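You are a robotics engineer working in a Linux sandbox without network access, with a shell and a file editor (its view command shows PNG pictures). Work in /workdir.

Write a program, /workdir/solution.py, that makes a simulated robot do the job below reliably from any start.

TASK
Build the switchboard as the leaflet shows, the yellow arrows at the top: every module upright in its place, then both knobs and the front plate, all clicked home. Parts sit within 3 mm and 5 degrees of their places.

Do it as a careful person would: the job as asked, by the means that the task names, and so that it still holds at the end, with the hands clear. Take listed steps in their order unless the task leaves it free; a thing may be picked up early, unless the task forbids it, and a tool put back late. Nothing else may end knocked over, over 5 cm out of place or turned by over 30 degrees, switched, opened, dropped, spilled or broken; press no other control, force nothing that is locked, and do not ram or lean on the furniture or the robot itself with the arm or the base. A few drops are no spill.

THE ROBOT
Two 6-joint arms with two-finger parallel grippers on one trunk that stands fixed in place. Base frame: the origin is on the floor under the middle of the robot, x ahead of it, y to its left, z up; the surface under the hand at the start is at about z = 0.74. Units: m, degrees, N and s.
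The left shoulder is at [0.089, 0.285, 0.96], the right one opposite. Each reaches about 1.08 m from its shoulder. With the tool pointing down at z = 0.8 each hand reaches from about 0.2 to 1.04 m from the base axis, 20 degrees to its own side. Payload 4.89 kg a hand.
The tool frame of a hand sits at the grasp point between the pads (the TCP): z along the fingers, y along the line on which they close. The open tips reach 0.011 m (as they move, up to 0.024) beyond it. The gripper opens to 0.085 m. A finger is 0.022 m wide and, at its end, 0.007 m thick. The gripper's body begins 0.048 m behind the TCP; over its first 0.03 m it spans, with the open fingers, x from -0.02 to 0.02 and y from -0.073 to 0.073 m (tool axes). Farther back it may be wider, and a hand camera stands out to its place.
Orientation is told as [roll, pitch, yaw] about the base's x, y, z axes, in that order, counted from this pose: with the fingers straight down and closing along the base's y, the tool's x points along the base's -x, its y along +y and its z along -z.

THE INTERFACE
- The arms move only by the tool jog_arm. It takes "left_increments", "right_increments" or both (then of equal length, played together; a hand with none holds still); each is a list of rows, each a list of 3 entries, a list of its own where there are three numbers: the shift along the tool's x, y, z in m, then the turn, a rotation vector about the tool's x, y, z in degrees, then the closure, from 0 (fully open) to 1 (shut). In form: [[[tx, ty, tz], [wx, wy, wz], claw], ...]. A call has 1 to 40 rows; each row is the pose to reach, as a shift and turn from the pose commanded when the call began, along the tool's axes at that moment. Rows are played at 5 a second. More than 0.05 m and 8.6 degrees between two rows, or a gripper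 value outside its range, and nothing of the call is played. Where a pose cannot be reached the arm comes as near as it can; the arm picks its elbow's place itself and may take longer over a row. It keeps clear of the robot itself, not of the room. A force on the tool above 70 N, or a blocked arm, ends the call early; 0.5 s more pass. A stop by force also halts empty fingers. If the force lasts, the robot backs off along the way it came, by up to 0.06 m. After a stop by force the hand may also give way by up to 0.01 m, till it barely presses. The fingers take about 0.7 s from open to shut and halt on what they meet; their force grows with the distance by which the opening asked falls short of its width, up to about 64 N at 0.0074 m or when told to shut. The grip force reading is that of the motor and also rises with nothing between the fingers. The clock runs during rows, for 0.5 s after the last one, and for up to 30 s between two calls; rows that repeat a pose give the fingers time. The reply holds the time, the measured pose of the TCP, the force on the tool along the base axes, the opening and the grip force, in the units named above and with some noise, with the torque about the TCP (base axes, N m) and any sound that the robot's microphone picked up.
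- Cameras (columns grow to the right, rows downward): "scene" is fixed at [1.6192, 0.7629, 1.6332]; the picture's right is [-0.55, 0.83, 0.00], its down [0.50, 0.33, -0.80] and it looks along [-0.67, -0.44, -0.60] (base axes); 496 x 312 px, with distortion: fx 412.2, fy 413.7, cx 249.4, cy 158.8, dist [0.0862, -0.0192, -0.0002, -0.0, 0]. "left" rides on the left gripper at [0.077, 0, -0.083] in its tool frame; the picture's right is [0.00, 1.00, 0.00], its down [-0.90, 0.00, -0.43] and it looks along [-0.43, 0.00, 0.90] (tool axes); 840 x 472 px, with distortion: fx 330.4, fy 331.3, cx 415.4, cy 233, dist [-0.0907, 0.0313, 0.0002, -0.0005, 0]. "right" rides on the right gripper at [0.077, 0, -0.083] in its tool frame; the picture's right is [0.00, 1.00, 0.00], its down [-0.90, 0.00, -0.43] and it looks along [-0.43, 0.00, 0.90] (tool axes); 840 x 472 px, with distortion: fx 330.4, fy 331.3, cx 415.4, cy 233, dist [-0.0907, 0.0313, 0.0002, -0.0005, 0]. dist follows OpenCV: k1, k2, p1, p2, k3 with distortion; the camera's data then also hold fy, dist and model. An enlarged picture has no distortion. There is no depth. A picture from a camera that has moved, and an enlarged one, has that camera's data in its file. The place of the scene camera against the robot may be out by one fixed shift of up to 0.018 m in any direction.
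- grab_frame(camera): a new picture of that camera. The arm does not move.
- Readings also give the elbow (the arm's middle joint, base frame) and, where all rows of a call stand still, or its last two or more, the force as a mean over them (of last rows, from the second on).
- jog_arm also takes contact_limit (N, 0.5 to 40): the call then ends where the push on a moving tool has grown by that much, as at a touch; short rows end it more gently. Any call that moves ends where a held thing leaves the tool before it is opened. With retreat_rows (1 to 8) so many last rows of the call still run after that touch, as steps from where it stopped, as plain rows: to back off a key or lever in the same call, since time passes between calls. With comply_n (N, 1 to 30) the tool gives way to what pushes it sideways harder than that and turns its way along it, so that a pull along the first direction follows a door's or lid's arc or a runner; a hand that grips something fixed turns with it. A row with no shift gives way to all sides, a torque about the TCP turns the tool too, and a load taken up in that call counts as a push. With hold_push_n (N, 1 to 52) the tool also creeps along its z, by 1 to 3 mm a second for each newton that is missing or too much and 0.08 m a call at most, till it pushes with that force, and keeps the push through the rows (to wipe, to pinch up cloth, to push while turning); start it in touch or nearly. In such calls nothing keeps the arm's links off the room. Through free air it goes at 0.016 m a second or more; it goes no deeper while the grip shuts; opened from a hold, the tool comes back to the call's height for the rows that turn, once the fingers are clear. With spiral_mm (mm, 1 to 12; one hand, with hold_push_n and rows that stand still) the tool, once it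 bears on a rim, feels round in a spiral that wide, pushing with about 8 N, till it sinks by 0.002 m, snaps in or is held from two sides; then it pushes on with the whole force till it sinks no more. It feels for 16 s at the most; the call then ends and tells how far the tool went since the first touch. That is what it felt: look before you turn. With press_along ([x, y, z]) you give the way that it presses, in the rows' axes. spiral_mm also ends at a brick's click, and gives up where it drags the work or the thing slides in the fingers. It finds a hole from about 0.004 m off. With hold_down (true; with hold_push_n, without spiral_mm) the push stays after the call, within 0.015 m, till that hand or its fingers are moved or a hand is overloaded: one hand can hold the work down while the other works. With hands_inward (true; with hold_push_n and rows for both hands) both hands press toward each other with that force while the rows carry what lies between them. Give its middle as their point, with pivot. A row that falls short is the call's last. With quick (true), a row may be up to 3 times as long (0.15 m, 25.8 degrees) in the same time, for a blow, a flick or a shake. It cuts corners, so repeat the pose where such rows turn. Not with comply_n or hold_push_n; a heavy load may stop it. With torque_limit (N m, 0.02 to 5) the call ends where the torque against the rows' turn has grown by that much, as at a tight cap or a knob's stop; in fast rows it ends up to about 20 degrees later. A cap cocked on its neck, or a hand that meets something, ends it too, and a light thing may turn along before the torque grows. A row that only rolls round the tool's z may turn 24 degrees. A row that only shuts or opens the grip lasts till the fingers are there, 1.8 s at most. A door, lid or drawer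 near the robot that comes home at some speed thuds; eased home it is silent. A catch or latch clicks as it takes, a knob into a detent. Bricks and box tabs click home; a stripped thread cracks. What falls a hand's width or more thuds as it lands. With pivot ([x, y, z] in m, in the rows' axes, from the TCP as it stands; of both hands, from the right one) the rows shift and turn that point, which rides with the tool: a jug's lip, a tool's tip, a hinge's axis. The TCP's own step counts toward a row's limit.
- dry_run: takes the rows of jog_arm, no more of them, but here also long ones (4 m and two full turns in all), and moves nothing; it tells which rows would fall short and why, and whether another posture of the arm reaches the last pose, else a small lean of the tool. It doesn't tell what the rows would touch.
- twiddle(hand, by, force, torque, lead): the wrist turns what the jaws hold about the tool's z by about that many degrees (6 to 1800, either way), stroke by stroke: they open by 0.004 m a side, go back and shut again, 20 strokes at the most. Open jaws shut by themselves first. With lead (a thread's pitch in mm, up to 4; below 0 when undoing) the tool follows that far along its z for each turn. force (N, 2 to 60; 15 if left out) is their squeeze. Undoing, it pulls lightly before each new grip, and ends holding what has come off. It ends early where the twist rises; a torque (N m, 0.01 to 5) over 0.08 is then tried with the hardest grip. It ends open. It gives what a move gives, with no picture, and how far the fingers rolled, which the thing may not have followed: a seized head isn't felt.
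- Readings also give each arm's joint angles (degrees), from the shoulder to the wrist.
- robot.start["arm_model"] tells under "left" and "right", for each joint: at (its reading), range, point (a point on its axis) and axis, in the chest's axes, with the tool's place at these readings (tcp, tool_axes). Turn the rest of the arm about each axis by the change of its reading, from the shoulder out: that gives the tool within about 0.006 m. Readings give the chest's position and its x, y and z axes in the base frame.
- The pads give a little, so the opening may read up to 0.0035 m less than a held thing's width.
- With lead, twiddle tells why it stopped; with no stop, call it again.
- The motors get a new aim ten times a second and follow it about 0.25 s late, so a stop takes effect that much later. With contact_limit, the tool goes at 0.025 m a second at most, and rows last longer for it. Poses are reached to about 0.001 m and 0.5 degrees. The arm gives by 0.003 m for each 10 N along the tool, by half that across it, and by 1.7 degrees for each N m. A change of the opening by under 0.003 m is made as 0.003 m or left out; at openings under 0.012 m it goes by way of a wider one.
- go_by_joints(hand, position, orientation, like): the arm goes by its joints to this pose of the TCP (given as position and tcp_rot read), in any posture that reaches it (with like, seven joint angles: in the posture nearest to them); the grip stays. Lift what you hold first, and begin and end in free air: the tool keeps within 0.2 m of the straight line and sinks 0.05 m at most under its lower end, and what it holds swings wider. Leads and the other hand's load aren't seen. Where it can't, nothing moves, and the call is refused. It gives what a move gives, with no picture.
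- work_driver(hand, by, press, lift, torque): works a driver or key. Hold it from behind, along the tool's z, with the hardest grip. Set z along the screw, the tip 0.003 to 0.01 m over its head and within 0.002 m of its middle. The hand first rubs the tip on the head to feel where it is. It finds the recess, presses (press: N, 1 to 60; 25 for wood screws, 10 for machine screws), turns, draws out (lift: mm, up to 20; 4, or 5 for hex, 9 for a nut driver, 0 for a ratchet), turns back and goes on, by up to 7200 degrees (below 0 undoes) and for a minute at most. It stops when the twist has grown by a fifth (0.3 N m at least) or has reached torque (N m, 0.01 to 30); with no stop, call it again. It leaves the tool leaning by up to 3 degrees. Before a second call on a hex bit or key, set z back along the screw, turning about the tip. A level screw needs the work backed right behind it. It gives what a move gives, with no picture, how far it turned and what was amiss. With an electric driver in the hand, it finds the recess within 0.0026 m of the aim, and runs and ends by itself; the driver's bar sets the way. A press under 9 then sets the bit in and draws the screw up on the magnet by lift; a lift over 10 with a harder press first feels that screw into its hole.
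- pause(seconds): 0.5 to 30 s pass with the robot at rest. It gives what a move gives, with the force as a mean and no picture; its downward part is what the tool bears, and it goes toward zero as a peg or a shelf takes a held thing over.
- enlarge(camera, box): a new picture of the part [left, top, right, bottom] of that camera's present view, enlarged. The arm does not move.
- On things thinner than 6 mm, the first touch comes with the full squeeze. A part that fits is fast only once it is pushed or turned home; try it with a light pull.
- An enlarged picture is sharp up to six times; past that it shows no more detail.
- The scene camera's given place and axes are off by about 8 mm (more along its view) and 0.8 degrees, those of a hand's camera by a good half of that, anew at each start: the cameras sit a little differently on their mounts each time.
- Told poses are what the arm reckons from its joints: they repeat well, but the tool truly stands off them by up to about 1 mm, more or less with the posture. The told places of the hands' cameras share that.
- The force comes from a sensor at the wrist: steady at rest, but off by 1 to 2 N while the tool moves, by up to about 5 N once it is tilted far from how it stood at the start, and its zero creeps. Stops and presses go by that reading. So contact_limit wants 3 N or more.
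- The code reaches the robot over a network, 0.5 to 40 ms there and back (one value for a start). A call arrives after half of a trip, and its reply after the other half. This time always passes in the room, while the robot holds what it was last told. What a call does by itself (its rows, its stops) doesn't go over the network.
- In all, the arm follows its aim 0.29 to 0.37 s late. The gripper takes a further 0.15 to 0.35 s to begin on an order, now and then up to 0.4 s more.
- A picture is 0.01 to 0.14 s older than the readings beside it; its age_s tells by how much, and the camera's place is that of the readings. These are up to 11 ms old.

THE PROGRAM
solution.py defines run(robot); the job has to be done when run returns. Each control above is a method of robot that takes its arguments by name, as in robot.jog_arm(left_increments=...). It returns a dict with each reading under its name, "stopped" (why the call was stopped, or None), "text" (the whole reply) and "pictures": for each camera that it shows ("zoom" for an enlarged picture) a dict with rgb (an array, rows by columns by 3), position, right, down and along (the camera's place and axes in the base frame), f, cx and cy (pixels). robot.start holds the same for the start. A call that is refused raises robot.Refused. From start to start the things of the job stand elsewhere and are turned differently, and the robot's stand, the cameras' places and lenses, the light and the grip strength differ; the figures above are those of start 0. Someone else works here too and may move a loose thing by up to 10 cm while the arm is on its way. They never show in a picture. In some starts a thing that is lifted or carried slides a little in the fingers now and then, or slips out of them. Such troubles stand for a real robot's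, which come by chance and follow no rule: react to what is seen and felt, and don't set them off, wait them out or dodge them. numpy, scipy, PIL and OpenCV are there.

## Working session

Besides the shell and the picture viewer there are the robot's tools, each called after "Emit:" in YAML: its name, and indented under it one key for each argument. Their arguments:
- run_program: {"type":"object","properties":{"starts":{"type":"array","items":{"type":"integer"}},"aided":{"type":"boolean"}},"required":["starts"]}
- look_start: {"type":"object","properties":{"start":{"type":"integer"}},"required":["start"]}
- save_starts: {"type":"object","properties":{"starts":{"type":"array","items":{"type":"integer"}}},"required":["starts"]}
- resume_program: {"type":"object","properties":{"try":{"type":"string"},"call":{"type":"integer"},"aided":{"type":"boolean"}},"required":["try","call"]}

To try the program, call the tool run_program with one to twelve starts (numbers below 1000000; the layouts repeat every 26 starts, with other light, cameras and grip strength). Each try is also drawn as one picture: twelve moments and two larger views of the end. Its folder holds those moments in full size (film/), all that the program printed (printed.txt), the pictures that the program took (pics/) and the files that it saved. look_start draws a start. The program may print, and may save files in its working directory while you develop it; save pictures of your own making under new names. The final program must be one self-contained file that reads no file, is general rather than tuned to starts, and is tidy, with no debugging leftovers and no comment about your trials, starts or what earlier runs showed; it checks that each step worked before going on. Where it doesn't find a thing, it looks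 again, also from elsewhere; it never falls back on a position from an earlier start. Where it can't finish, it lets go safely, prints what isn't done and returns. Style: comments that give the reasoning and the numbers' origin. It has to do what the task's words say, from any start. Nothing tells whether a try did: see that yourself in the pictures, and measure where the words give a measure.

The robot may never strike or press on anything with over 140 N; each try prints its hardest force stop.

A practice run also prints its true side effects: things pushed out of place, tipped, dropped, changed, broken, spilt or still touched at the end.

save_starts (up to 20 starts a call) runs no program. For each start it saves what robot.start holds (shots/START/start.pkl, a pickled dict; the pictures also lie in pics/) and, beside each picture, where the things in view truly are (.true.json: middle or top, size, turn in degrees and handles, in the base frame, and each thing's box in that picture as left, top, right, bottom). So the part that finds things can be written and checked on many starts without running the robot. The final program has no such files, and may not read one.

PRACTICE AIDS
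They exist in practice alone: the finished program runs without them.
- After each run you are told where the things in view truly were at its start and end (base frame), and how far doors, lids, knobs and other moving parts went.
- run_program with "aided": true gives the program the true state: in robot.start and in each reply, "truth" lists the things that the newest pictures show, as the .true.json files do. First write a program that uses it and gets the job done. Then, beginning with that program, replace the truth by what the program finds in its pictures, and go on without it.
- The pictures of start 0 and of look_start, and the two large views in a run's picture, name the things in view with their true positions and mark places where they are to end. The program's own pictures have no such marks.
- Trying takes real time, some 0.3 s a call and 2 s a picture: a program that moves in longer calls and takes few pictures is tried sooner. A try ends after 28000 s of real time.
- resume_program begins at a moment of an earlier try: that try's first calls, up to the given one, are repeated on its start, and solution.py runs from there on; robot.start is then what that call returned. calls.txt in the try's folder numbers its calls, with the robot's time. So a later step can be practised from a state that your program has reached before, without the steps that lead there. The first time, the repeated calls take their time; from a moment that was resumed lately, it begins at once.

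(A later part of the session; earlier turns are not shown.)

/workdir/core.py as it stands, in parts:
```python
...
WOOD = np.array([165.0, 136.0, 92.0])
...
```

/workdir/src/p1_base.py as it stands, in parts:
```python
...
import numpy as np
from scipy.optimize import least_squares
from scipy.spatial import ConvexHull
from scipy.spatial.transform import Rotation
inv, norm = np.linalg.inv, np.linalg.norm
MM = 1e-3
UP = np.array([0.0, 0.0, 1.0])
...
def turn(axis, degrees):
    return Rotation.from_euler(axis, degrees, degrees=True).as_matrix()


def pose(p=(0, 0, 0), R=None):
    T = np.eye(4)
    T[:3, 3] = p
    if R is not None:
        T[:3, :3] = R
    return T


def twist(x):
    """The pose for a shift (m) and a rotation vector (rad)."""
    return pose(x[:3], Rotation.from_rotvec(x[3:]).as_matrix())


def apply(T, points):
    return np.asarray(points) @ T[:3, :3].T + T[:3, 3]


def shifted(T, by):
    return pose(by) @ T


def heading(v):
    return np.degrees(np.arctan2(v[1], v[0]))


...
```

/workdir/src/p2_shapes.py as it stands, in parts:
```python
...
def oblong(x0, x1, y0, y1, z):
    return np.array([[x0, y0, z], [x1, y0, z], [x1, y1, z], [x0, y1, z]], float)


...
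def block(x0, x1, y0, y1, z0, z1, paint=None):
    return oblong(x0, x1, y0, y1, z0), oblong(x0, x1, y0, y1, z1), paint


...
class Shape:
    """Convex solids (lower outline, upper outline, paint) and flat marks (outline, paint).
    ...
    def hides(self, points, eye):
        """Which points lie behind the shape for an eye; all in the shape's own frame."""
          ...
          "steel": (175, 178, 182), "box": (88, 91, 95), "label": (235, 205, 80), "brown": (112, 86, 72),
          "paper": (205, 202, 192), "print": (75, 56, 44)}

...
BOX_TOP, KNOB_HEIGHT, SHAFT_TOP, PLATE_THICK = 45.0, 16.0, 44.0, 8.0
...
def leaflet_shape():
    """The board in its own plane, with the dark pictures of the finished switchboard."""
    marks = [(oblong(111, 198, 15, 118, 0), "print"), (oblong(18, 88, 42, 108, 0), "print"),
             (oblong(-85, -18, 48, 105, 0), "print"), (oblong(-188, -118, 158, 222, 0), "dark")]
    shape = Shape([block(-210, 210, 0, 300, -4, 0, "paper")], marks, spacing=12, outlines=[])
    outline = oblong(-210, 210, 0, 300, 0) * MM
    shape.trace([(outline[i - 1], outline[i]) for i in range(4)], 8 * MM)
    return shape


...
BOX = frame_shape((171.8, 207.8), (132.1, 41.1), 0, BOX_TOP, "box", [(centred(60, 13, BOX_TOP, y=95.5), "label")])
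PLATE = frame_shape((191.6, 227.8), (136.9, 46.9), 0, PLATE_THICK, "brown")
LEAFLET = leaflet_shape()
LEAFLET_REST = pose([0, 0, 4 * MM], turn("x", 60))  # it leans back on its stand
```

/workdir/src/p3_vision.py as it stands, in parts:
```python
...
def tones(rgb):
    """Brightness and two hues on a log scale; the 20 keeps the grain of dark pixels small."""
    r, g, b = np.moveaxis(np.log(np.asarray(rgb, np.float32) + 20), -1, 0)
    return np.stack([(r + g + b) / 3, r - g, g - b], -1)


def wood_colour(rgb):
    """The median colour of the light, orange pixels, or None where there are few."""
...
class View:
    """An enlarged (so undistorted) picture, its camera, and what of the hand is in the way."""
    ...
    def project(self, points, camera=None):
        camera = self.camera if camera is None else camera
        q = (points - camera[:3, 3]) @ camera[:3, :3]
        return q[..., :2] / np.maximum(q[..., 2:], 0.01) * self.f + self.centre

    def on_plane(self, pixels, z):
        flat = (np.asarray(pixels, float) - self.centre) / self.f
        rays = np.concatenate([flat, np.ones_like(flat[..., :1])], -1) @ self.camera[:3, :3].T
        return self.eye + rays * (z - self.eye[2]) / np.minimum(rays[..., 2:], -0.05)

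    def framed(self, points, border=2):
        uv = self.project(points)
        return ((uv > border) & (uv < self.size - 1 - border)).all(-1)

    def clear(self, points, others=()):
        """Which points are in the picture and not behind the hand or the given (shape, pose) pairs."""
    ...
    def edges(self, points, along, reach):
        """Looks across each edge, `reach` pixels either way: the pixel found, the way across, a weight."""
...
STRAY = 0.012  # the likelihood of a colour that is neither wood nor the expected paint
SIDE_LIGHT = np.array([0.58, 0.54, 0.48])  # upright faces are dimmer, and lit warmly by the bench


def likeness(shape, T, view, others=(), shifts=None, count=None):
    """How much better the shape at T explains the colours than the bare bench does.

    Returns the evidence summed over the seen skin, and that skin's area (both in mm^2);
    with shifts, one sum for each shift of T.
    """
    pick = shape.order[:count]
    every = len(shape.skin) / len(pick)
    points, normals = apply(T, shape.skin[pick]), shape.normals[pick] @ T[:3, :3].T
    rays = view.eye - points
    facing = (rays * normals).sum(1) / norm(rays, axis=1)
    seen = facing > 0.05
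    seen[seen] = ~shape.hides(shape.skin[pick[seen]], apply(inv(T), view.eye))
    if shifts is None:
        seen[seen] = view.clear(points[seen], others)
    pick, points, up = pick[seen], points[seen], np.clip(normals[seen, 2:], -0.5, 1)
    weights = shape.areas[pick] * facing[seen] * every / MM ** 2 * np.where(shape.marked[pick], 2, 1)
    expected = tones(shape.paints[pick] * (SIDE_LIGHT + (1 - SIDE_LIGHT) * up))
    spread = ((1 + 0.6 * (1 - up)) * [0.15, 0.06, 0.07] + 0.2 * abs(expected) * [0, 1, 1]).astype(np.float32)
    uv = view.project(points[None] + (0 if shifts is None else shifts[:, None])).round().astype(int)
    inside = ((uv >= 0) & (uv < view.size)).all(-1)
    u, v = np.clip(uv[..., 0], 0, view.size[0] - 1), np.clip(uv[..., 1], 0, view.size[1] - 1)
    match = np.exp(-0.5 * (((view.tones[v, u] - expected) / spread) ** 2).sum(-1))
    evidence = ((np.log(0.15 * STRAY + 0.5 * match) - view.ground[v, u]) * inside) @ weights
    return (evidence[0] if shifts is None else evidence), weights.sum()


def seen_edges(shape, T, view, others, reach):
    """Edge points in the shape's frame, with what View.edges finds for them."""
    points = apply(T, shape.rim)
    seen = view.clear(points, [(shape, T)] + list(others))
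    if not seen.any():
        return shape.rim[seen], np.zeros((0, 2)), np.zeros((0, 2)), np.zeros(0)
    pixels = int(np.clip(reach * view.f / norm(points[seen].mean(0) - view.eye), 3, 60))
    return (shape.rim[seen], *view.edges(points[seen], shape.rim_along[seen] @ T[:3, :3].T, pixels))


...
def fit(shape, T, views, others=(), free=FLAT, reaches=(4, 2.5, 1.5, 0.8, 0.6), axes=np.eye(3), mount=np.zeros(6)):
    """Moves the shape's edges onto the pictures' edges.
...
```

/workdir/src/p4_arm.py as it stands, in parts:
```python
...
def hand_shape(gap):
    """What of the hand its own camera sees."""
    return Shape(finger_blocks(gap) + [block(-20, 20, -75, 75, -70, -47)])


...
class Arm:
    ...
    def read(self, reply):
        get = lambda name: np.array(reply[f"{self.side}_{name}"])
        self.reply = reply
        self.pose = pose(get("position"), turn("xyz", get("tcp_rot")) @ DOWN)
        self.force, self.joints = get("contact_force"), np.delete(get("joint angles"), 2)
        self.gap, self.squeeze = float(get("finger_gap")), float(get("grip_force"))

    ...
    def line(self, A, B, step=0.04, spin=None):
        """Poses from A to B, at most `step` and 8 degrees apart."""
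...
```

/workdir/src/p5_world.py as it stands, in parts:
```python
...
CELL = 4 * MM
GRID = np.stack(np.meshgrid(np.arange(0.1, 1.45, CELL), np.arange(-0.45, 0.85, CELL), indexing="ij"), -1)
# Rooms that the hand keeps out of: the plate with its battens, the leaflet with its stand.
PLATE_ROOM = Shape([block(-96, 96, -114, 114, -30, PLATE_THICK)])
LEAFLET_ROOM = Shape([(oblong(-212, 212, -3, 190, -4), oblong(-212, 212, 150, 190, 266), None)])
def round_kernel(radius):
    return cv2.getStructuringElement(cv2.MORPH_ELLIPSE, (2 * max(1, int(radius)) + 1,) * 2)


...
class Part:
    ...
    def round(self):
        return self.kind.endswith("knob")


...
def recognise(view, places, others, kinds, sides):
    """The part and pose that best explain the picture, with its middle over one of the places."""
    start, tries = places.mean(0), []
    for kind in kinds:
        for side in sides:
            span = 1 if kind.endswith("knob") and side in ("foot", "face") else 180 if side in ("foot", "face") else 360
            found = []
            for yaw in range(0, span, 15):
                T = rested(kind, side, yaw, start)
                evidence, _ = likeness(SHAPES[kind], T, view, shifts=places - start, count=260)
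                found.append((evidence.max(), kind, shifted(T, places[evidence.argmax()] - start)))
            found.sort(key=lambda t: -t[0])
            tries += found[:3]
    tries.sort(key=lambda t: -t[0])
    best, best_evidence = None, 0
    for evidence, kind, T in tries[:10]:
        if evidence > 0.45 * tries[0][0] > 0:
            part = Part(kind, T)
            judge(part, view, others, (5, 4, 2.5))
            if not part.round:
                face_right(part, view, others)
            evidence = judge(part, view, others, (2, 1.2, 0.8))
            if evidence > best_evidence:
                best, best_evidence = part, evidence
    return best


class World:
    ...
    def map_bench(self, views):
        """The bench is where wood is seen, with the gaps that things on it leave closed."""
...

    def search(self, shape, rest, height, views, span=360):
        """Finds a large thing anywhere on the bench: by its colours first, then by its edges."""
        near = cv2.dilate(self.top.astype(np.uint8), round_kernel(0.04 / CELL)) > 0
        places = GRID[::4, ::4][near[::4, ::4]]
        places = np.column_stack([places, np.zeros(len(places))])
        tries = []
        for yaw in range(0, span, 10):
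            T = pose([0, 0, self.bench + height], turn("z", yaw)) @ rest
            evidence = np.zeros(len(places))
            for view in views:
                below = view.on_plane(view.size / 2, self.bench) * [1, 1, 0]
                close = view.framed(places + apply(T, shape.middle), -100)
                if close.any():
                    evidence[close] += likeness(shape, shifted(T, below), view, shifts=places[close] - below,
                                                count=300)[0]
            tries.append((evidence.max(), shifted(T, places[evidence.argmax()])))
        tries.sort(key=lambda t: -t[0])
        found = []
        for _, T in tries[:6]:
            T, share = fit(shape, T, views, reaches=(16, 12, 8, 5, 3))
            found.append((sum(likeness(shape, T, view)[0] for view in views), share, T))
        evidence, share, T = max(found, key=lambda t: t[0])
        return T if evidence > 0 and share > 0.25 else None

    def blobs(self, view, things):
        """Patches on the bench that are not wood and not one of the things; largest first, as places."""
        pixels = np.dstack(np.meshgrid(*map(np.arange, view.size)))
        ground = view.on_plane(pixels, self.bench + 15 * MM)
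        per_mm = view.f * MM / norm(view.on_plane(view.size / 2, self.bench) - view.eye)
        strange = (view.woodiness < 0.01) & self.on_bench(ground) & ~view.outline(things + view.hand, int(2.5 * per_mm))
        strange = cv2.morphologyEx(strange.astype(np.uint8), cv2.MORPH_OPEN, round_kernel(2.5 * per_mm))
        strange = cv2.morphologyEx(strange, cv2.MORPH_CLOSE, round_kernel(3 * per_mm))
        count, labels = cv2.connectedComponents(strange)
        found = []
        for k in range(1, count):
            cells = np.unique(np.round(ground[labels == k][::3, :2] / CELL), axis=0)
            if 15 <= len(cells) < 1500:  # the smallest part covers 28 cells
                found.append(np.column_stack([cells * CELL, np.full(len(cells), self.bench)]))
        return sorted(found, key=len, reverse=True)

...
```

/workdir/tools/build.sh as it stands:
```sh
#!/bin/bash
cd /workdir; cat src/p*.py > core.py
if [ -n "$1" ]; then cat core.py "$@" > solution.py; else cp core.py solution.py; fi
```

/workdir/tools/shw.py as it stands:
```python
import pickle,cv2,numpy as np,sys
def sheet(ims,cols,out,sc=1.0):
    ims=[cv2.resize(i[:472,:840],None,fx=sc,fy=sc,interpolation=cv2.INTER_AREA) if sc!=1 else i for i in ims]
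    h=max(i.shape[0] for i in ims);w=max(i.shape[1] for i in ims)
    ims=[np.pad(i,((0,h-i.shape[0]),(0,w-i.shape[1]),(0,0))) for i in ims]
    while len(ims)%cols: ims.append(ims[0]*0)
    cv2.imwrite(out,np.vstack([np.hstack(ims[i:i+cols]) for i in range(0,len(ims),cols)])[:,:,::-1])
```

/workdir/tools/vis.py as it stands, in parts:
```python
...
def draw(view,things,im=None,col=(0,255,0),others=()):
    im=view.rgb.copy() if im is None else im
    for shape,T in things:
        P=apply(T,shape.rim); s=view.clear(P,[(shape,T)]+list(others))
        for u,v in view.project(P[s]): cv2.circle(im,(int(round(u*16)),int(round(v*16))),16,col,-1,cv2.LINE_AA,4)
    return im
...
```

View /workdir/view/a1.png

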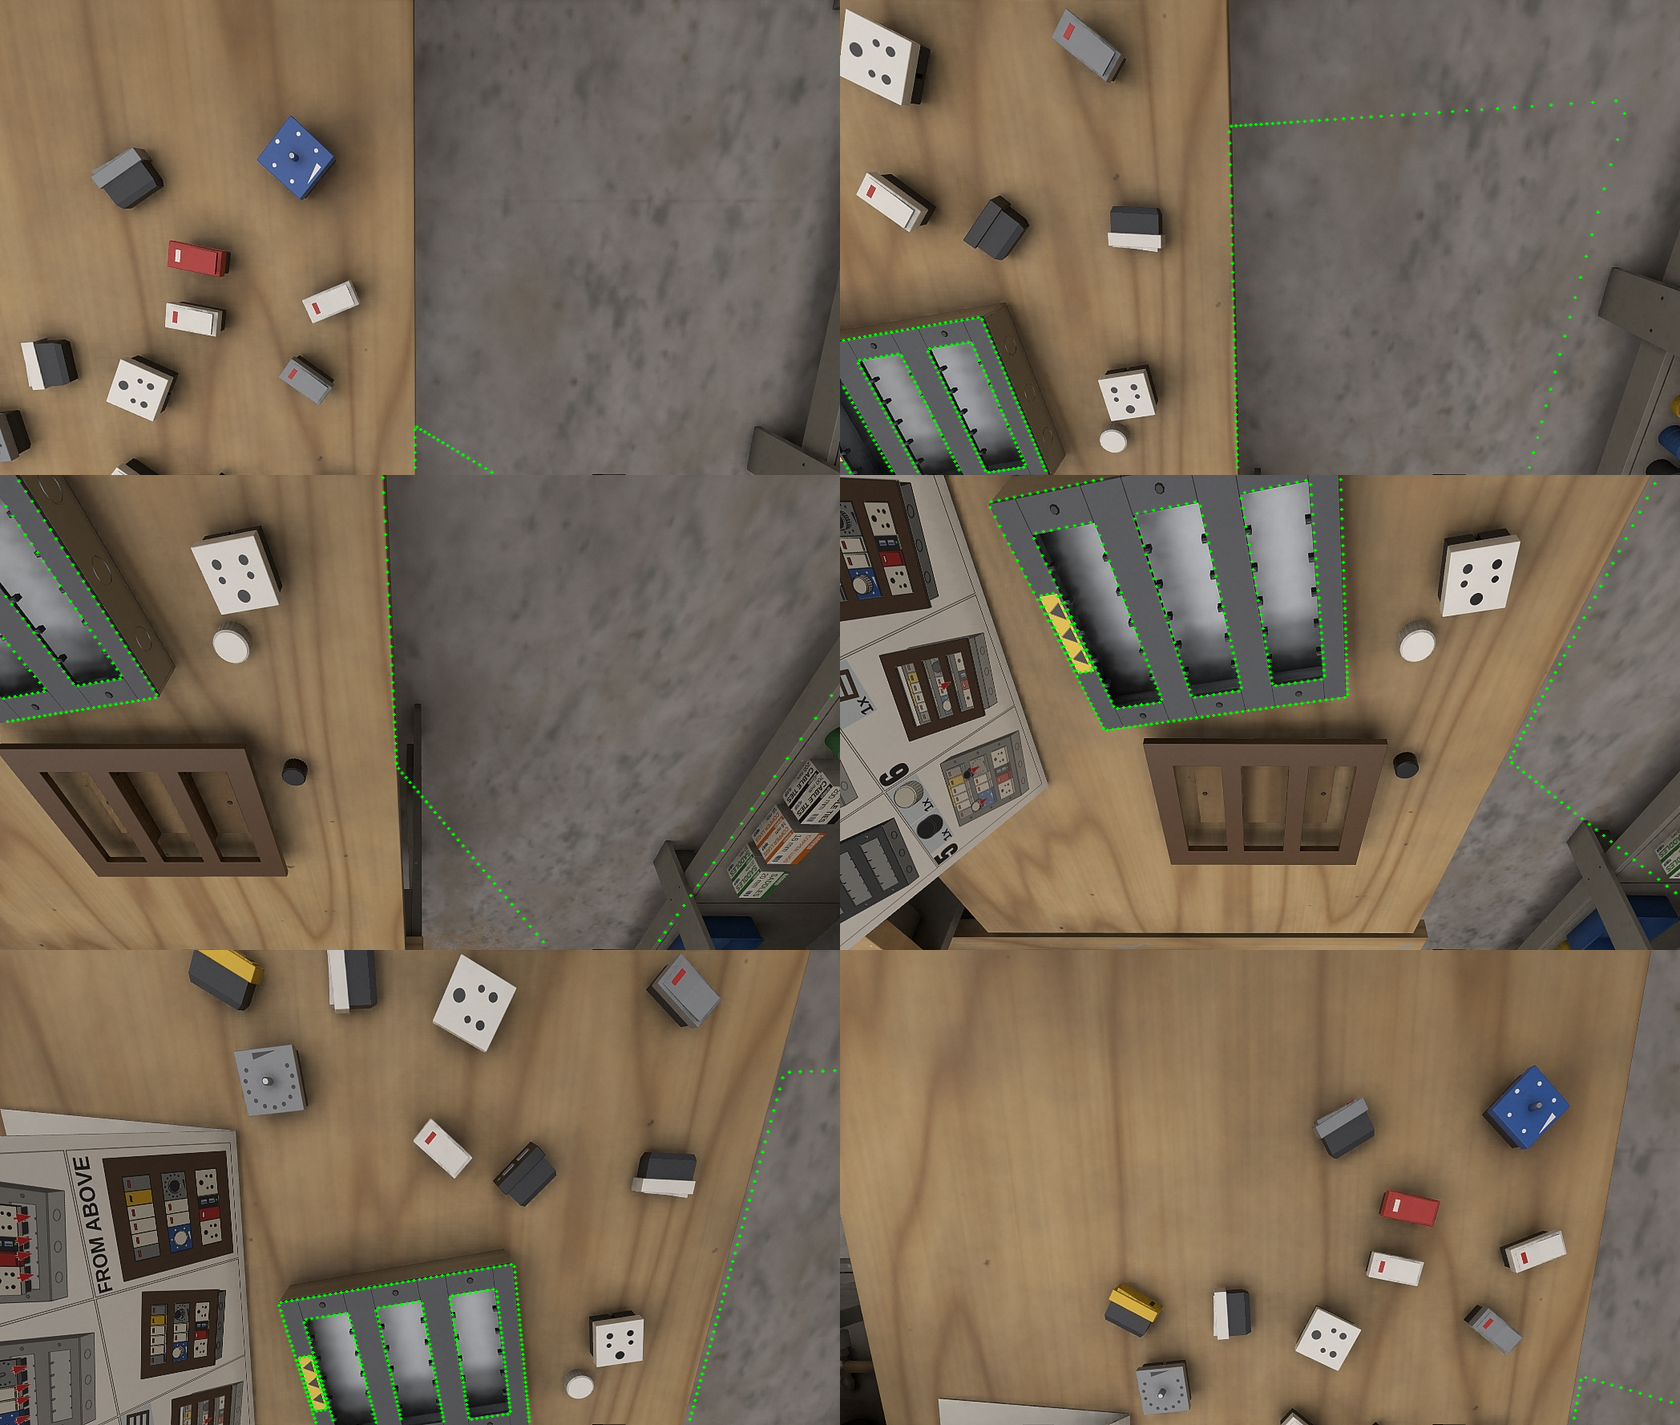

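View /workdir/view/a13.png

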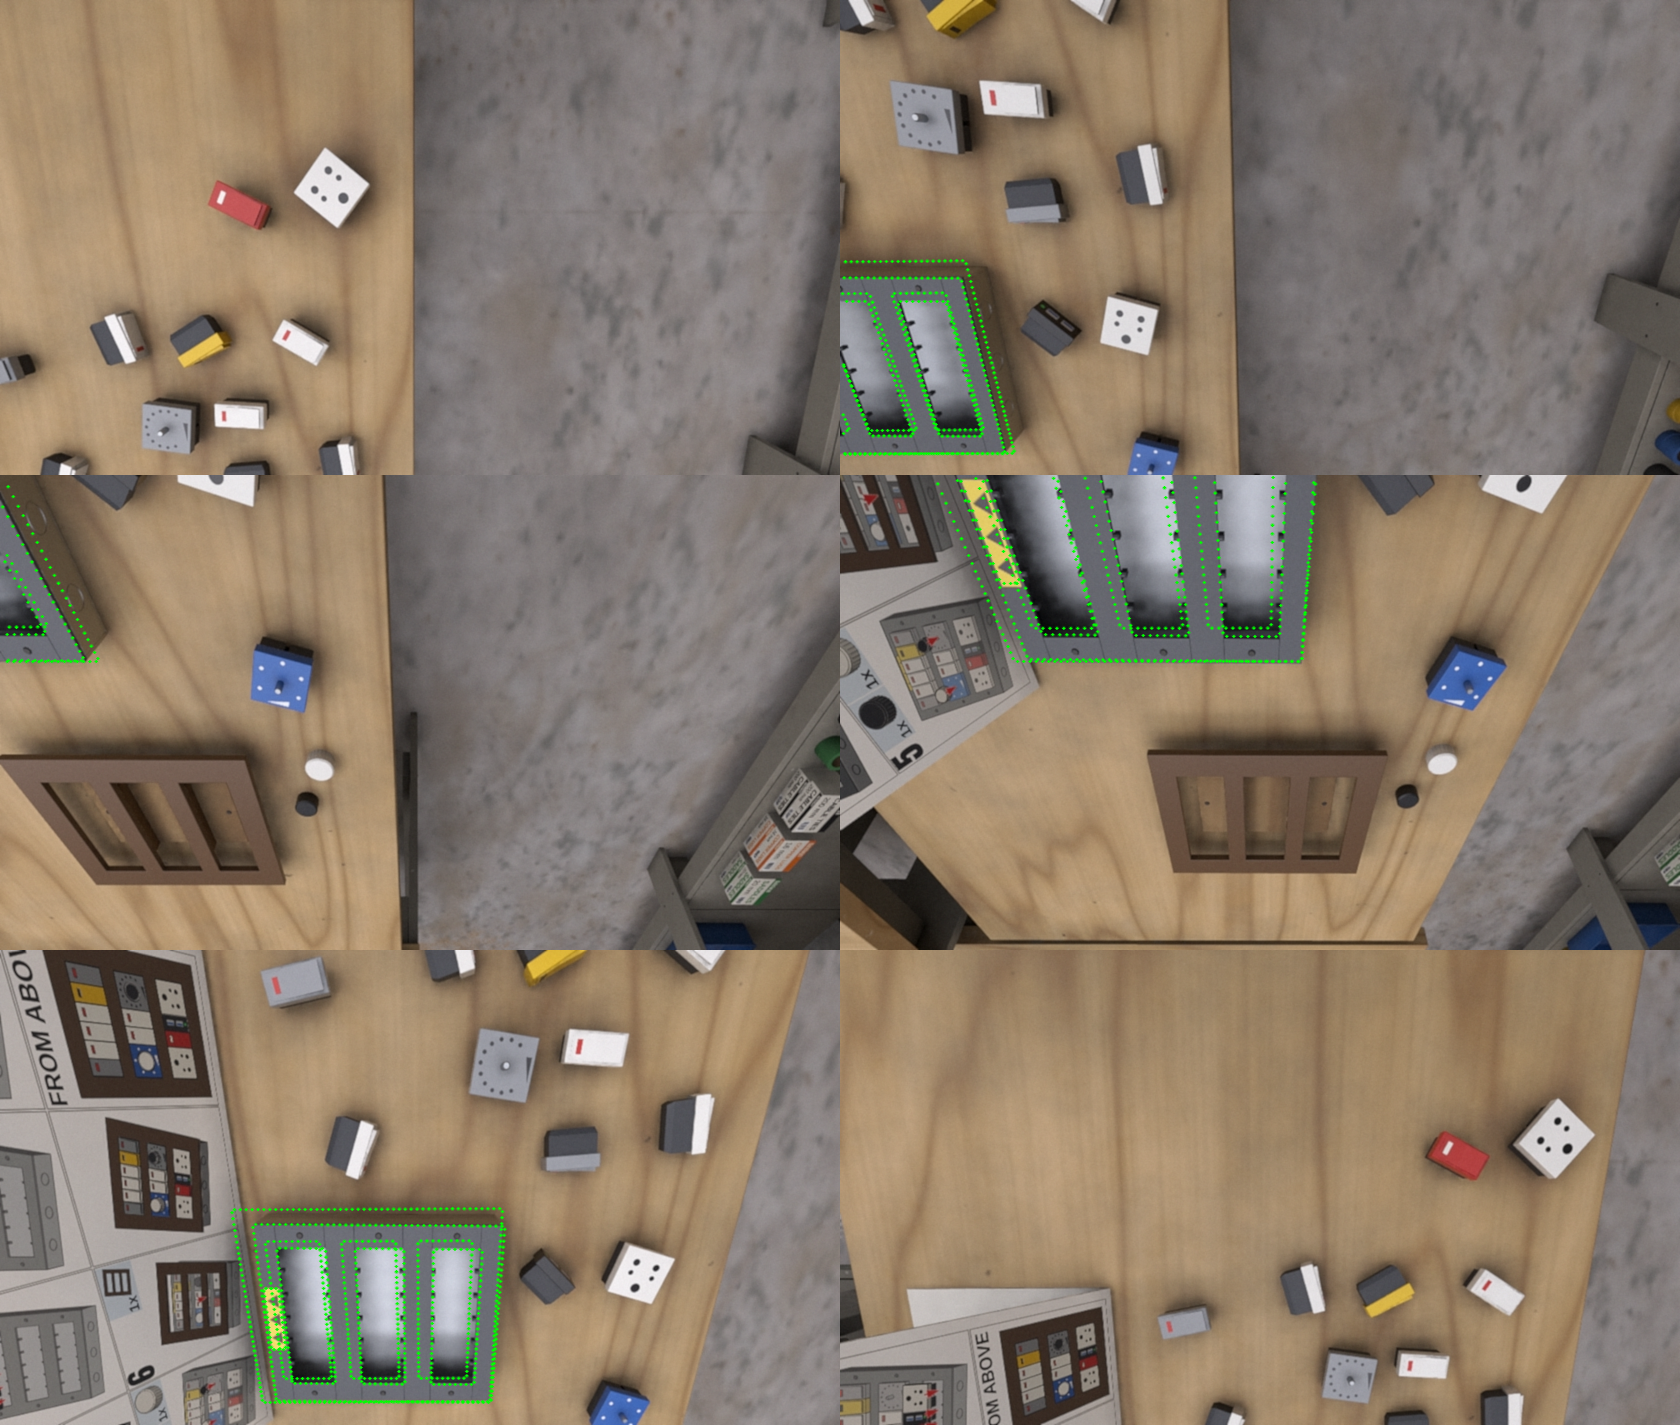

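View /workdir/view/a22.png

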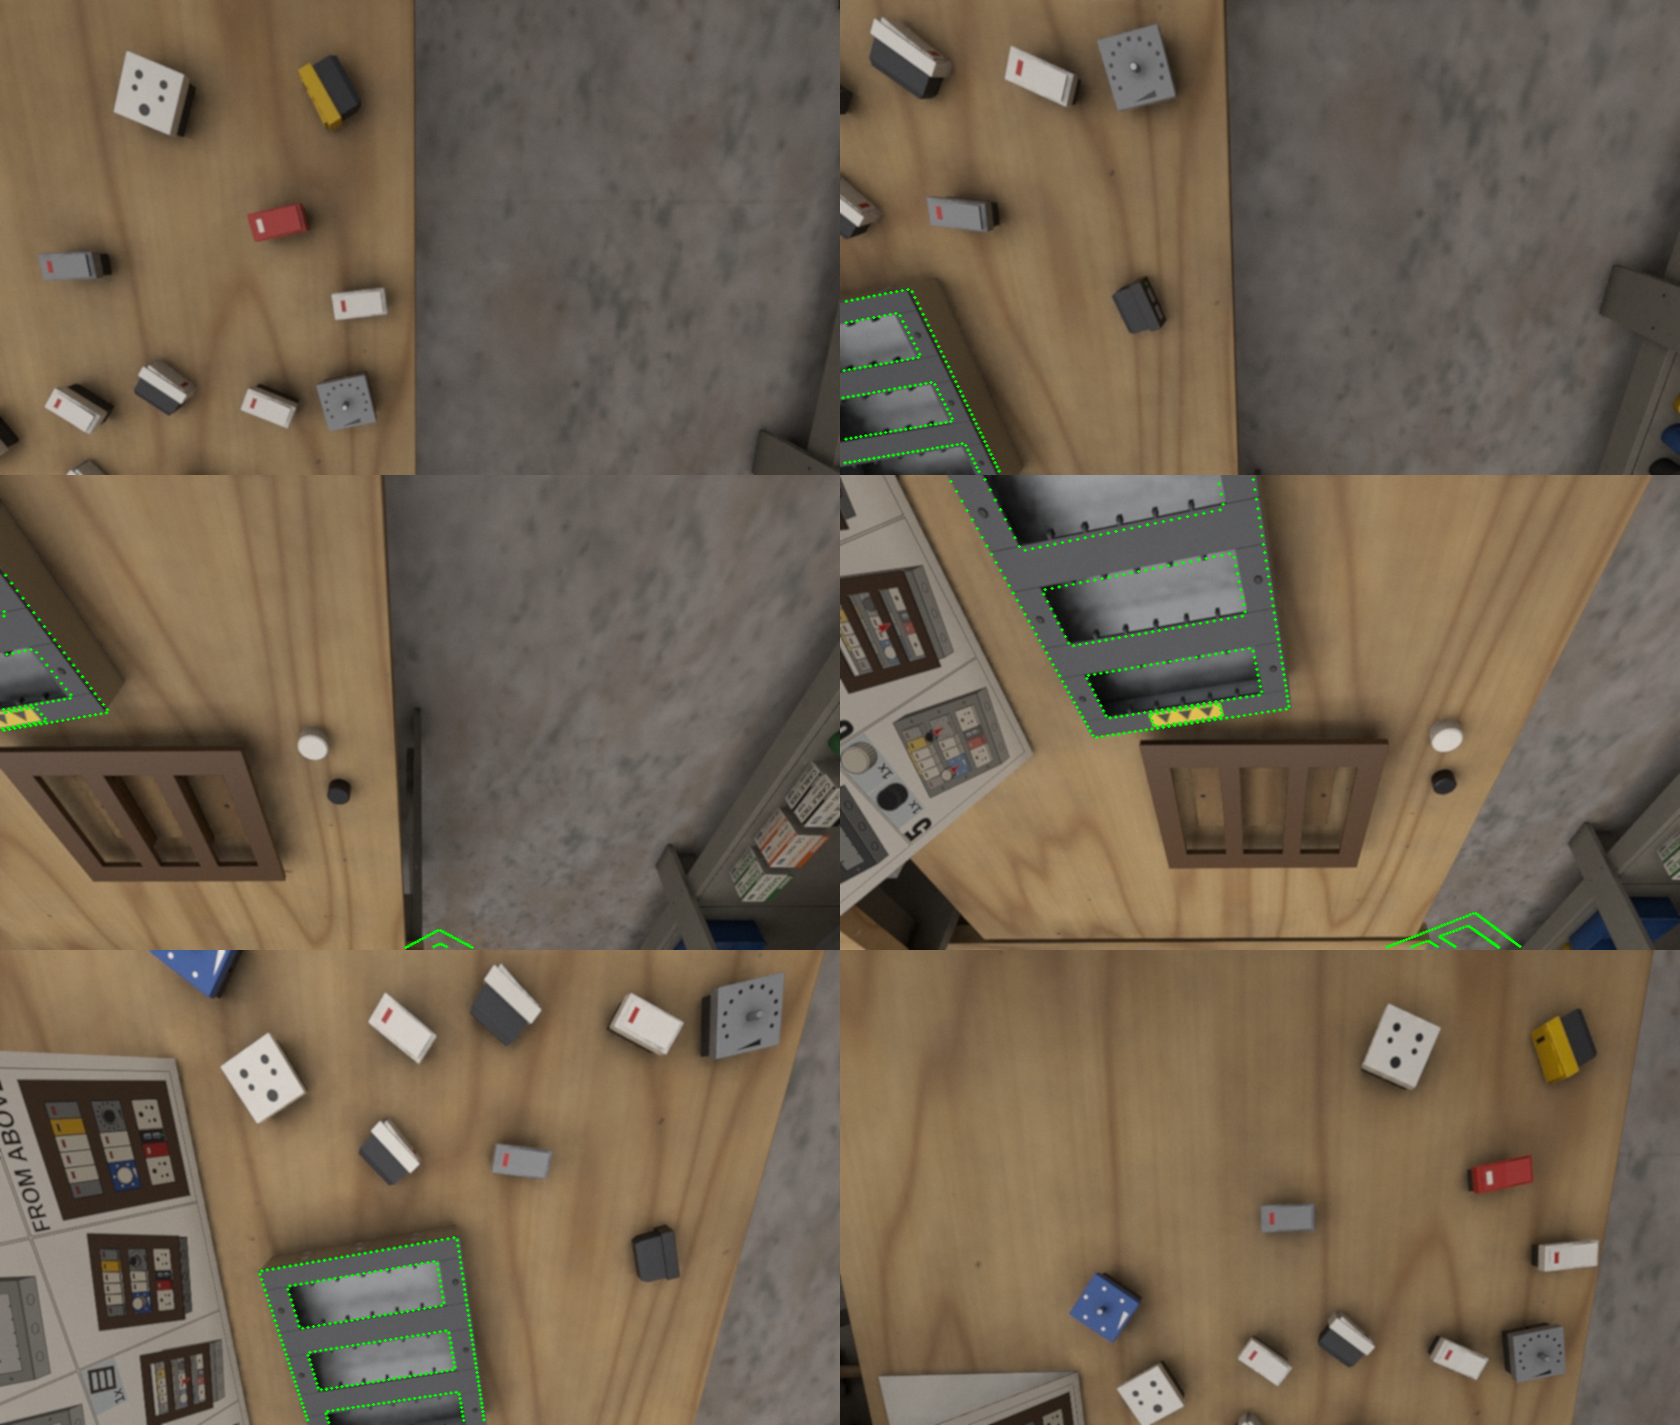

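```bash
cd /workdir; python - <<'EOF'
s=open('src/p5_world.py').read()
i=s.index('    def search('); j=s.index('    def blobs(')
s=s[:i]+'''    def search(self, shape, rest, views, span=360):
        """Finds a large thing anywhere on the bench, by its colours first and then by its edges.

        `rest` is its pose at no turn over the bench's origin; the same pose of that origin is returned.
        """
        near = cv2.dilate(self.top.astype(np.uint8), round_kernel(0.04 / CELL)) > 0
        places = np.pad(GRID[::3, ::3][near[::3, ::3]], [(0, 0), (0, 1)])
        grounds, tries = commonness(views), []
        for yaw in range(0, span, 10):
            T = pose(self.bench * UP, turn("z", yaw)) @ rest
            evidence = np.zeros(len(places))
            for view, ground in zip(views, grounds):
                below = view.on_plane(view.size / 2, self.bench) * [1, 1, 0]
                close = view.framed(places + apply(T, shape.middle), -100)
                evidence[close] += likeness(shape, shifted(T, below), view, (), places[close] - below, 70, ground)[0]
            tries.append((evidence.max(), shifted(T, places[evidence.argmax()])))
        tries.sort(key=lambda t: -t[0])
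        found = []
        for _, T in tries[:6]:
            T, share = fit(shape, T, views, reaches=(16, 12, 8, 5, 3))
            found.append((sum(likeness(shape, T, v, ground=g)[0] for v, g in zip(views, grounds)), share, T))
        evidence, share, T = max(found, key=lambda t: t[0])
        self.dbg = [(round(e), round(s, 2)) for e, s, _ in found]
        return T @ inv(rest) if evidence > 0 and share > 0.15 else None

'''+s[j:]
open('src/p5_world.py','w').write(s)
s=open('src/p3_vision.py').read()
i=s.index('def likeness('); j=s.index('def seen_edges(')
s=s[:i]+'''def commonness(views):
    """For each picture, the log of how usual each pixel's colour is in all of them: the floor counts too."""
    cells = [np.clip((view.tones - [3, -1, -1]) / TONE_SPREAD * 2, 0, 63).astype(int) @ [4096, 64, 1] for view in views]
    shares = np.bincount(np.ravel(cells), minlength=64 ** 3) / np.size(cells)
    density = gaussian_filter(shares.reshape(64, 64, 64), 2).ravel() * (8 * np.pi) ** 1.5  # a kernel of height 1
    return [np.log(STRAY + density[c]).astype(np.float32) for c in cells]


def likeness(shape, T, view, others=(), shifts=None, count=None, ground=None):
    """How much better the shape at T explains the colours than the bare bench (or `ground`) does.

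    Returns the evidence summed over the seen skin, and that skin's area (both in mm^2);
    with shifts, one sum for each shift of T, taken from `count` points.
    """
    eye = apply(inv(T), view.eye)
    rays = eye - shape.skin
    facing = (rays * shape.normals).sum(1) / norm(rays, axis=1)
    pick = shape.order[facing[shape.order] > 0.05]
    every, pick = len(pick) / len(pick[:count]), pick[:count]
    pick = pick[~shape.hides(shape.skin[pick], eye)]
    if shifts is None:
        pick = pick[view.clear(apply(T, shape.skin[pick]), others)]
    points, up = apply(T, shape.skin[pick]), np.clip(shape.normals[pick] @ T[2, :3], -0.5, 1)[:, None]
    weights = shape.areas[pick] * facing[pick] * every / MM ** 2 * np.where(shape.marked[pick], 2, 1)
    expected = tones(shape.paints[pick] * (SIDE_LIGHT + (1 - SIDE_LIGHT) * up))
    spread = ((1 + 0.6 * (1 - up)) * TONE_SPREAD + 0.2 * abs(expected) * [0, 1, 1]).astype(np.float32)
    uv = view.project(points[None] + (0 if shifts is None else shifts[:, None])).round().astype(int)
    inside = ((uv >= 0) & (uv < view.size)).all(-1)
    u, v = np.clip(uv[..., 0], 0, view.size[0] - 1), np.clip(uv[..., 1], 0, view.size[1] - 1)
    match = np.exp(-0.5 * (((view.tones[v, u] - expected) / spread) ** 2).sum(-1))
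    ground = view.ground if ground is None else ground
    evidence = ((np.log(0.15 * STRAY + 0.5 * match) - ground[v, u]) * inside) @ weights
    return (evidence[0] if shifts is None else evidence), weights.sum()


'''+s[j:]
s=s.replace('SIDE_LIGHT = np','TONE_SPREAD = np.array([0.15, 0.06, 0.07])  # how far a paint\'s tones vary with the light\nSIDE_LIGHT = np')
open('src/p3_vision.py','w').write(s)
s=open('src/p1_base.py').read()
s=s.replace('from scipy.optimize import least_squares\n','from scipy.ndimage import gaussian_filter\n')
open('src/p1_base.py','w').write(s)
s=open('src/p5_world.py').read()
s=s.replace('count=260','count=110').replace('PLATE_ROOM = Shape([block(-96, 96, -114, 114, -30, PLATE_THICK)])','PLATE_ROOM = Shape([block(-96, 96, -114, 114, 0, BATTENS + PLATE_THICK)])')
open('src/p5_world.py','w').write(s)
s=open('src/p2_shapes.py').read()
s+='\nBATTENS = 23.0  # the height of the battens on which the plate waits\nPLATE_REST = pose([0, 0, BATTENS * MM])\n'
open('src/p2_shapes.py','w').write(s)
EOF
cat > tools/t1.py <<'EOF'
from vis import *
import time
for s in map(int,sys.argv[1:]):
    D=pickle.load(open(f'/workdir/runs/009_start{s}/S.pkl','rb'))
    wood=np.median([w for w in [wood_colour(d['pic']['rgb']) for d in D] if w is not None],0)
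    V=[View(d['pic'],np.eye(4),wood,[(hand_shape(d['gap']),d['T'])]) for d in D]
    W=World(); W.map_bench(V); th=[]
    for n,sh,rest,span in [('box',BOX,np.eye(4),360),('plate',PLATE,PLATE_REST,180),('leaf',LEAFLET,LEAFLET_REST,360)]:
        t=time.time(); T=W.search(sh,rest,V,span); print(s,n,round(time.time()-t,1), None if T is None else (T[:3,3].round(3),round(heading(T[:3,0]),1)),W.dbg)
        if T is not None: th.append((sh,T@rest))
    sheet([draw(v,th) for v in V],2,f'/workdir/view/a{s}.png')
EOF
tools/build.sh; cd tools; python t1.py 5 1 13 22
```

```text
5 box 4.5 None [(-37450, 0.0), (-30761, 0.0), (-30761, 0.0), (-32807, 0.0), (-32440, 0.0), (-22783, 0.0)]
5 plate 2.5 (array([1.035, 0.497, 0.74 ]), np.float64(44.9)) [(35407, np.float64(0.42)), (35269, np.float64(0.42)), (12919, np.float64(0.2)), (31219, np.float64(0.29)), (-1209, np.float64(0.16)), (-6227, np.float64(0.18))]
5 leaf 3.4 (array([ 1.008, -0.159,  0.74 ]), np.float64(96.4)) [(-650, np.float64(0.13)), (1043, np.float64(0.27)), (-3827, 0.0), (-6886, np.float64(0.18)), (-1822, np.float64(0.31)), (-2698, np.float64(0.34))]
1 box 4.3 (array([0.858, 0.075, 0.74 ]), np.float64(-170.3)) [(34963, np.float64(0.74)), (1690, np.float64(0.69)), (35027, np.float64(0.74)), (-25218, np.float64(0.35)), (-16498, 0.0), (-15773, 0.0)]
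1 plate 2.4 (array([1.082, 0.126, 0.74 ]), np.float64(-179.9)) [(53685, np.float64(0.84)), (53687, np.float64(0.85)), (8201, np.float64(0.19)), (53655, np.float64(0.84)), (-3786, np.float64(0.21)), (-93, np.float64(0.27))]
1 leaf 3.2 None [(2180, 0.0), (-7950, np.float64(0.35)), (1714, 0.0), (-64319, np.float64(0.23)), (-10767, np.float64(0.33)), (-38643, np.float64(0.28))]
13 box 4.2 (array([0.809, 0.046, 0.74 ]), np.float64(179.6)) [(14850, np.float64(0.73)), (-16671, 0.0), (-15926, 0.0), (-17128, 0.0), (-18951, 0.0), (-19437, 0.0)]
13 plate 2.3 (array([1.098, 0.123, 0.74 ]), np.float64(179.8)) [(52991, np.float64(0.8)), (53000, np.float64(0.8)), (52968, np.float64(0.8)), (13356, np.float64(0.22)), (-1297, np.float64(0.17)), (6816, np.float64(0.21))]
13 leaf 3.2 None [(5828, 0.0), (3140, 0.0), (4510, 0.0), (5205, 0.0), (10793, 0.0), (-5178, np.float64(0.66))]
22 box 4.4 (array([0.85 , 0.042, 0.74 ]), np.float64(-79.8)) [(7399, np.float64(0.52)), (-12306, np.float64(0.37)), (-10064, np.float64(0.31)), (-15689, np.float64(0.41)), (-14863, np.float64(0.33)), (-15674, 0.0)]
22 plate 2.4 (array([1.085, 0.122, 0.74 ]), np.float64(179.4)) [(50781, np.float64(0.55)), (51546, np.float64(0.43)), (50734, np.float64(0.55)), (5219, np.float64(0.15)), (977, np.float64(0.21)), (-1116, np.float64(0.18))]
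22 leaf 3.2 (array([ 0.815, -0.112,  0.74 ]), np.float64(-178.7)) [(-19902, np.float64(0.32)), (-7186, 0.0), (14894, np.float64(0.89)), (5386, 0.0), (-35449, np.float64(0.28)), (-2203, np.float64(0.93))]
```

```bash
cd /workdir/tools; cat > t3.py <<'EOF'
from vis import *
D=pickle.load(open('/workdir/data/D3b.pkl','rb'))
M=twist(np.load('/workdir/data/cal3.npy')[:6])
V=[View(d['pic'],M,WOOD) for d in D if d['tag']=='leaf']
T=pose([0.80,-0.095,0.74],turn('z',180))@LEAFLET_REST
best=max((fit(LEAFLET,pose([0.80+dx,-0.095+dy,0.74],turn('z',180+a))@LEAFLET_REST,V,reaches=(20,16,10,6,3)) for dx in(-.03,0,.03) for dy in (-.02,0,.02) for a in (-8,0,8)),key=lambda t:t[1])
T=best[0]; print(best)
xs=np.arange(-220,220,0.4)*MM; ys=np.arange(310,-10,-0.4)*MM
P=np.dstack([*np.meshgrid(xs,ys),np.zeros((len(ys),len(xs)))])
v=V[0]; uv=v.project(apply(T,P)).astype(np.float32)
im=cv2.remap(v.rgb,uv[...,0],uv[...,1],cv2.INTER_LINEAR)
im=np.clip(im*(WOOD/v.wood),0,255).astype(np.uint8)
for x,y in [(120,60),(150,22),(0,148),(50,50),(-50,55),(-150,180),(100,290)]:
    print(x,y,im[int((310-y)/.4),int((x+220)/.4)])
for x in range(-200,201,50): cv2.putText(im,str(x),(int((x+220)/.4),12),0,.4,(255,0,0)); cv2.line(im,(int((x+220)/.4),0),(int((x+220)/.4),800),(255,0,0))
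for y in range(0,301,50): cv2.putText(im,str(y),(0,int((310-y)/.4)),0,.4,(255,0,0)); cv2.line(im,(0,int((310-y)/.4)),(1100,int((310-y)/.4)),(255,0,0))
cv2.imwrite('/workdir/view/a.png',im[...,::-1])
EOF
python t3.py
```

```text
(array([[-0.99795364,  0.03197082, -0.05537508,  0.80378015],
       [-0.06394163, -0.49897682,  0.8642532 , -0.09544236],
       [ 0.        ,  0.8660254 ,  0.5       ,  0.744     ],
       [ 0.        ,  0.        ,  0.        ,  1.        ]]), np.float64(0.9886363636363636))
120 60 [39 37 39]
150 22 [57 39 28]
0 148 [132 123 103]
50 50 [80 78 72]
-50 55 [121  50  41]
-150 180 [53 52 46]
100 290 [168 158 137]
```

View /workdir/view/a.png

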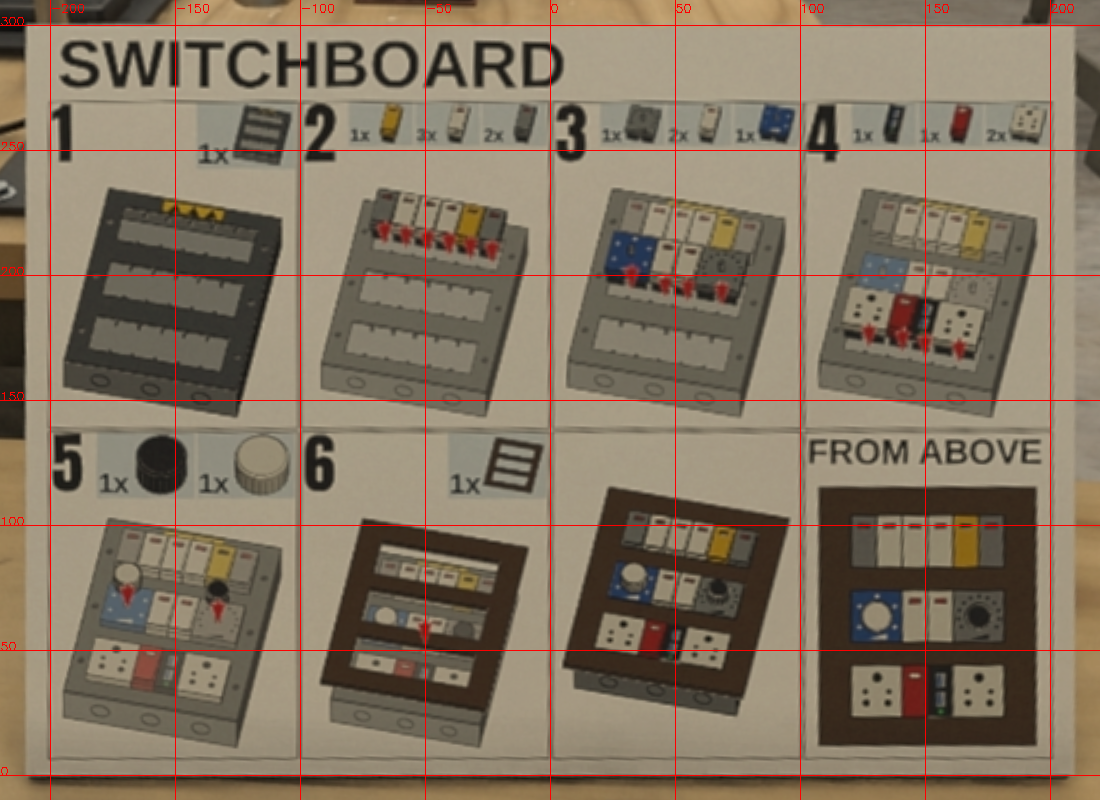

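```bash
cd /workdir; python - <<'EOF'
s=open('src/p3_vision.py').read()
s=s.replace('''    match = np.exp(-0.5 * (((view.tones[v, u] - expected) / spread) ** 2).sum(-1))
    ground = view.ground if ground is None else ground
    evidence = ((np.log(0.15 * STRAY + 0.5 * match) - ground[v, u]) * inside) @ weights
''','''    match = np.log(0.5) - 0.5 * (((view.tones[v, u] - expected) / spread) ** 2).sum(-1)
    ground = view.ground if ground is None else ground
    # A wrong colour counts against it only so far, and most where the bench shows through.
    evidence = (np.maximum(match - ground[v, u], np.log(0.15 * STRAY) - view.ground[v, u]) * inside) @ weights
''')
open('src/p3_vision.py','w').write(s)
s=open('src/p2_shapes.py').read()
i=s.index('    marks = [(oblong(111, 198'); j=s.index('    shape = Shape([block(-210')
s=s[:i]+'''    quad = lambda *corners: np.pad(np.array(corners, float), [(0, 0), (0, 1)])
    marks = [(oblong(107, 194, 12, 115, 0), "print"), (quad((5, 43), (77, 30), (96, 102), (23, 115)), "print"),
             (quad((-92, 37), (-27, 25), (-9, 91), (-75, 102)), "print"),
             (quad((-195, 155), (-125, 143), (-107, 222), (-177, 234)), "box")]
'''+s[j:]
s=s.replace('"print": (75, 56, 44)','"print": (72, 52, 40)')
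open('src/p2_shapes.py','w').write(s)
EOF
tools/build.sh; cd tools; python t1.py 5 1 13 22 | sed 's/np.float64//g'
```

```text
5 box 5.1 None [(-40722, 0.0), (-31673, 0.0), (-31673, 0.0), (-26958, 0.0), (-20394, 0.0), (-30848, 0.0)]
5 plate 2.6 (array([1.035, 0.497, 0.74 ]), (44.9)) [(33908, (0.42)), (33772, (0.42)), (8172, (0.2)), (29080, (0.29)), (-6293, (0.17)), (-23760, (0.11))]
5 leaf 3.7 (array([1.019, 0.221, 0.74 ]), (-137.8)) [(34102, (0.62)), (1096, (0.27)), (-2516, (0.22)), (-2210, (0.2)), (-2124, (0.25)), (-2813, 0.0)]
1 box 4.7 (array([0.858, 0.075, 0.74 ]), (-170.3)) [(23956, (0.69)), (45492, (0.74)), (45508, (0.75)), (-25292, (0.35)), (-20099, 0.0), (-19159, 0.0)]
1 plate 2.6 (array([1.082, 0.126, 0.74 ]), (-179.9)) [(53295, (0.84)), (53297, (0.85)), (3825, (0.19)), (53265, (0.84)), (-6886, (0.21)), (-3172, (0.27))]
1 leaf 3.6 (array([ 0.87, -0.1 ,  0.74]), (170.1)) [(16764, (0.32)), (-17395, (0.28)), (15399, (0.43)), (-7369, (0.35)), (-11022, (0.28)), (1575, 0.0)]
13 box 4.4 (array([0.809, 0.046, 0.74 ]), (179.6)) [(22472, (0.73)), (-20212, 0.0), (-19280, 0.0), (-22986, 0.0), (-20698, 0.0), (-23516, 0.0)]
13 plate 2.5 (array([1.098, 0.123, 0.74 ]), (179.8)) [(52560, (0.8)), (52566, (0.8)), (52525, (0.8)), (8786, (0.22)), (-6461, (0.17)), (1713, (0.21))]
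13 leaf 3.5 (array([ 0.734, -0.079,  0.74 ]), (-179.3)) [(32130, (0.66)), (-24329, (0.28)), (-2091, (0.33)), (-6942, (0.37)), (-177178, (0.19)), (-17318, (0.29))]
22 box 4.6 (array([0.85 , 0.042, 0.74 ]), (-79.8)) [(18273, (0.52)), (7705, (0.51)), (-18830, 0.0), (-18830, 0.0), (-25377, (0.25)), (-20693, 0.0)]
22 plate 2.5 (array([1.085, 0.122, 0.74 ]), (179.4)) [(49800, (0.55)), (50559, (0.43)), (49756, (0.55)), (256, (0.15)), (-3364, (0.21)), (-4881, (0.17))]
22 leaf 3.6 (array([ 0.815, -0.112,  0.74 ]), (-178.7)) [(-121195, (0.21)), (-19503, (0.21)), (-11169, (0.33)), (51778, (0.89)), (-16591, (0.14)), (-33713, (0.12))]
```

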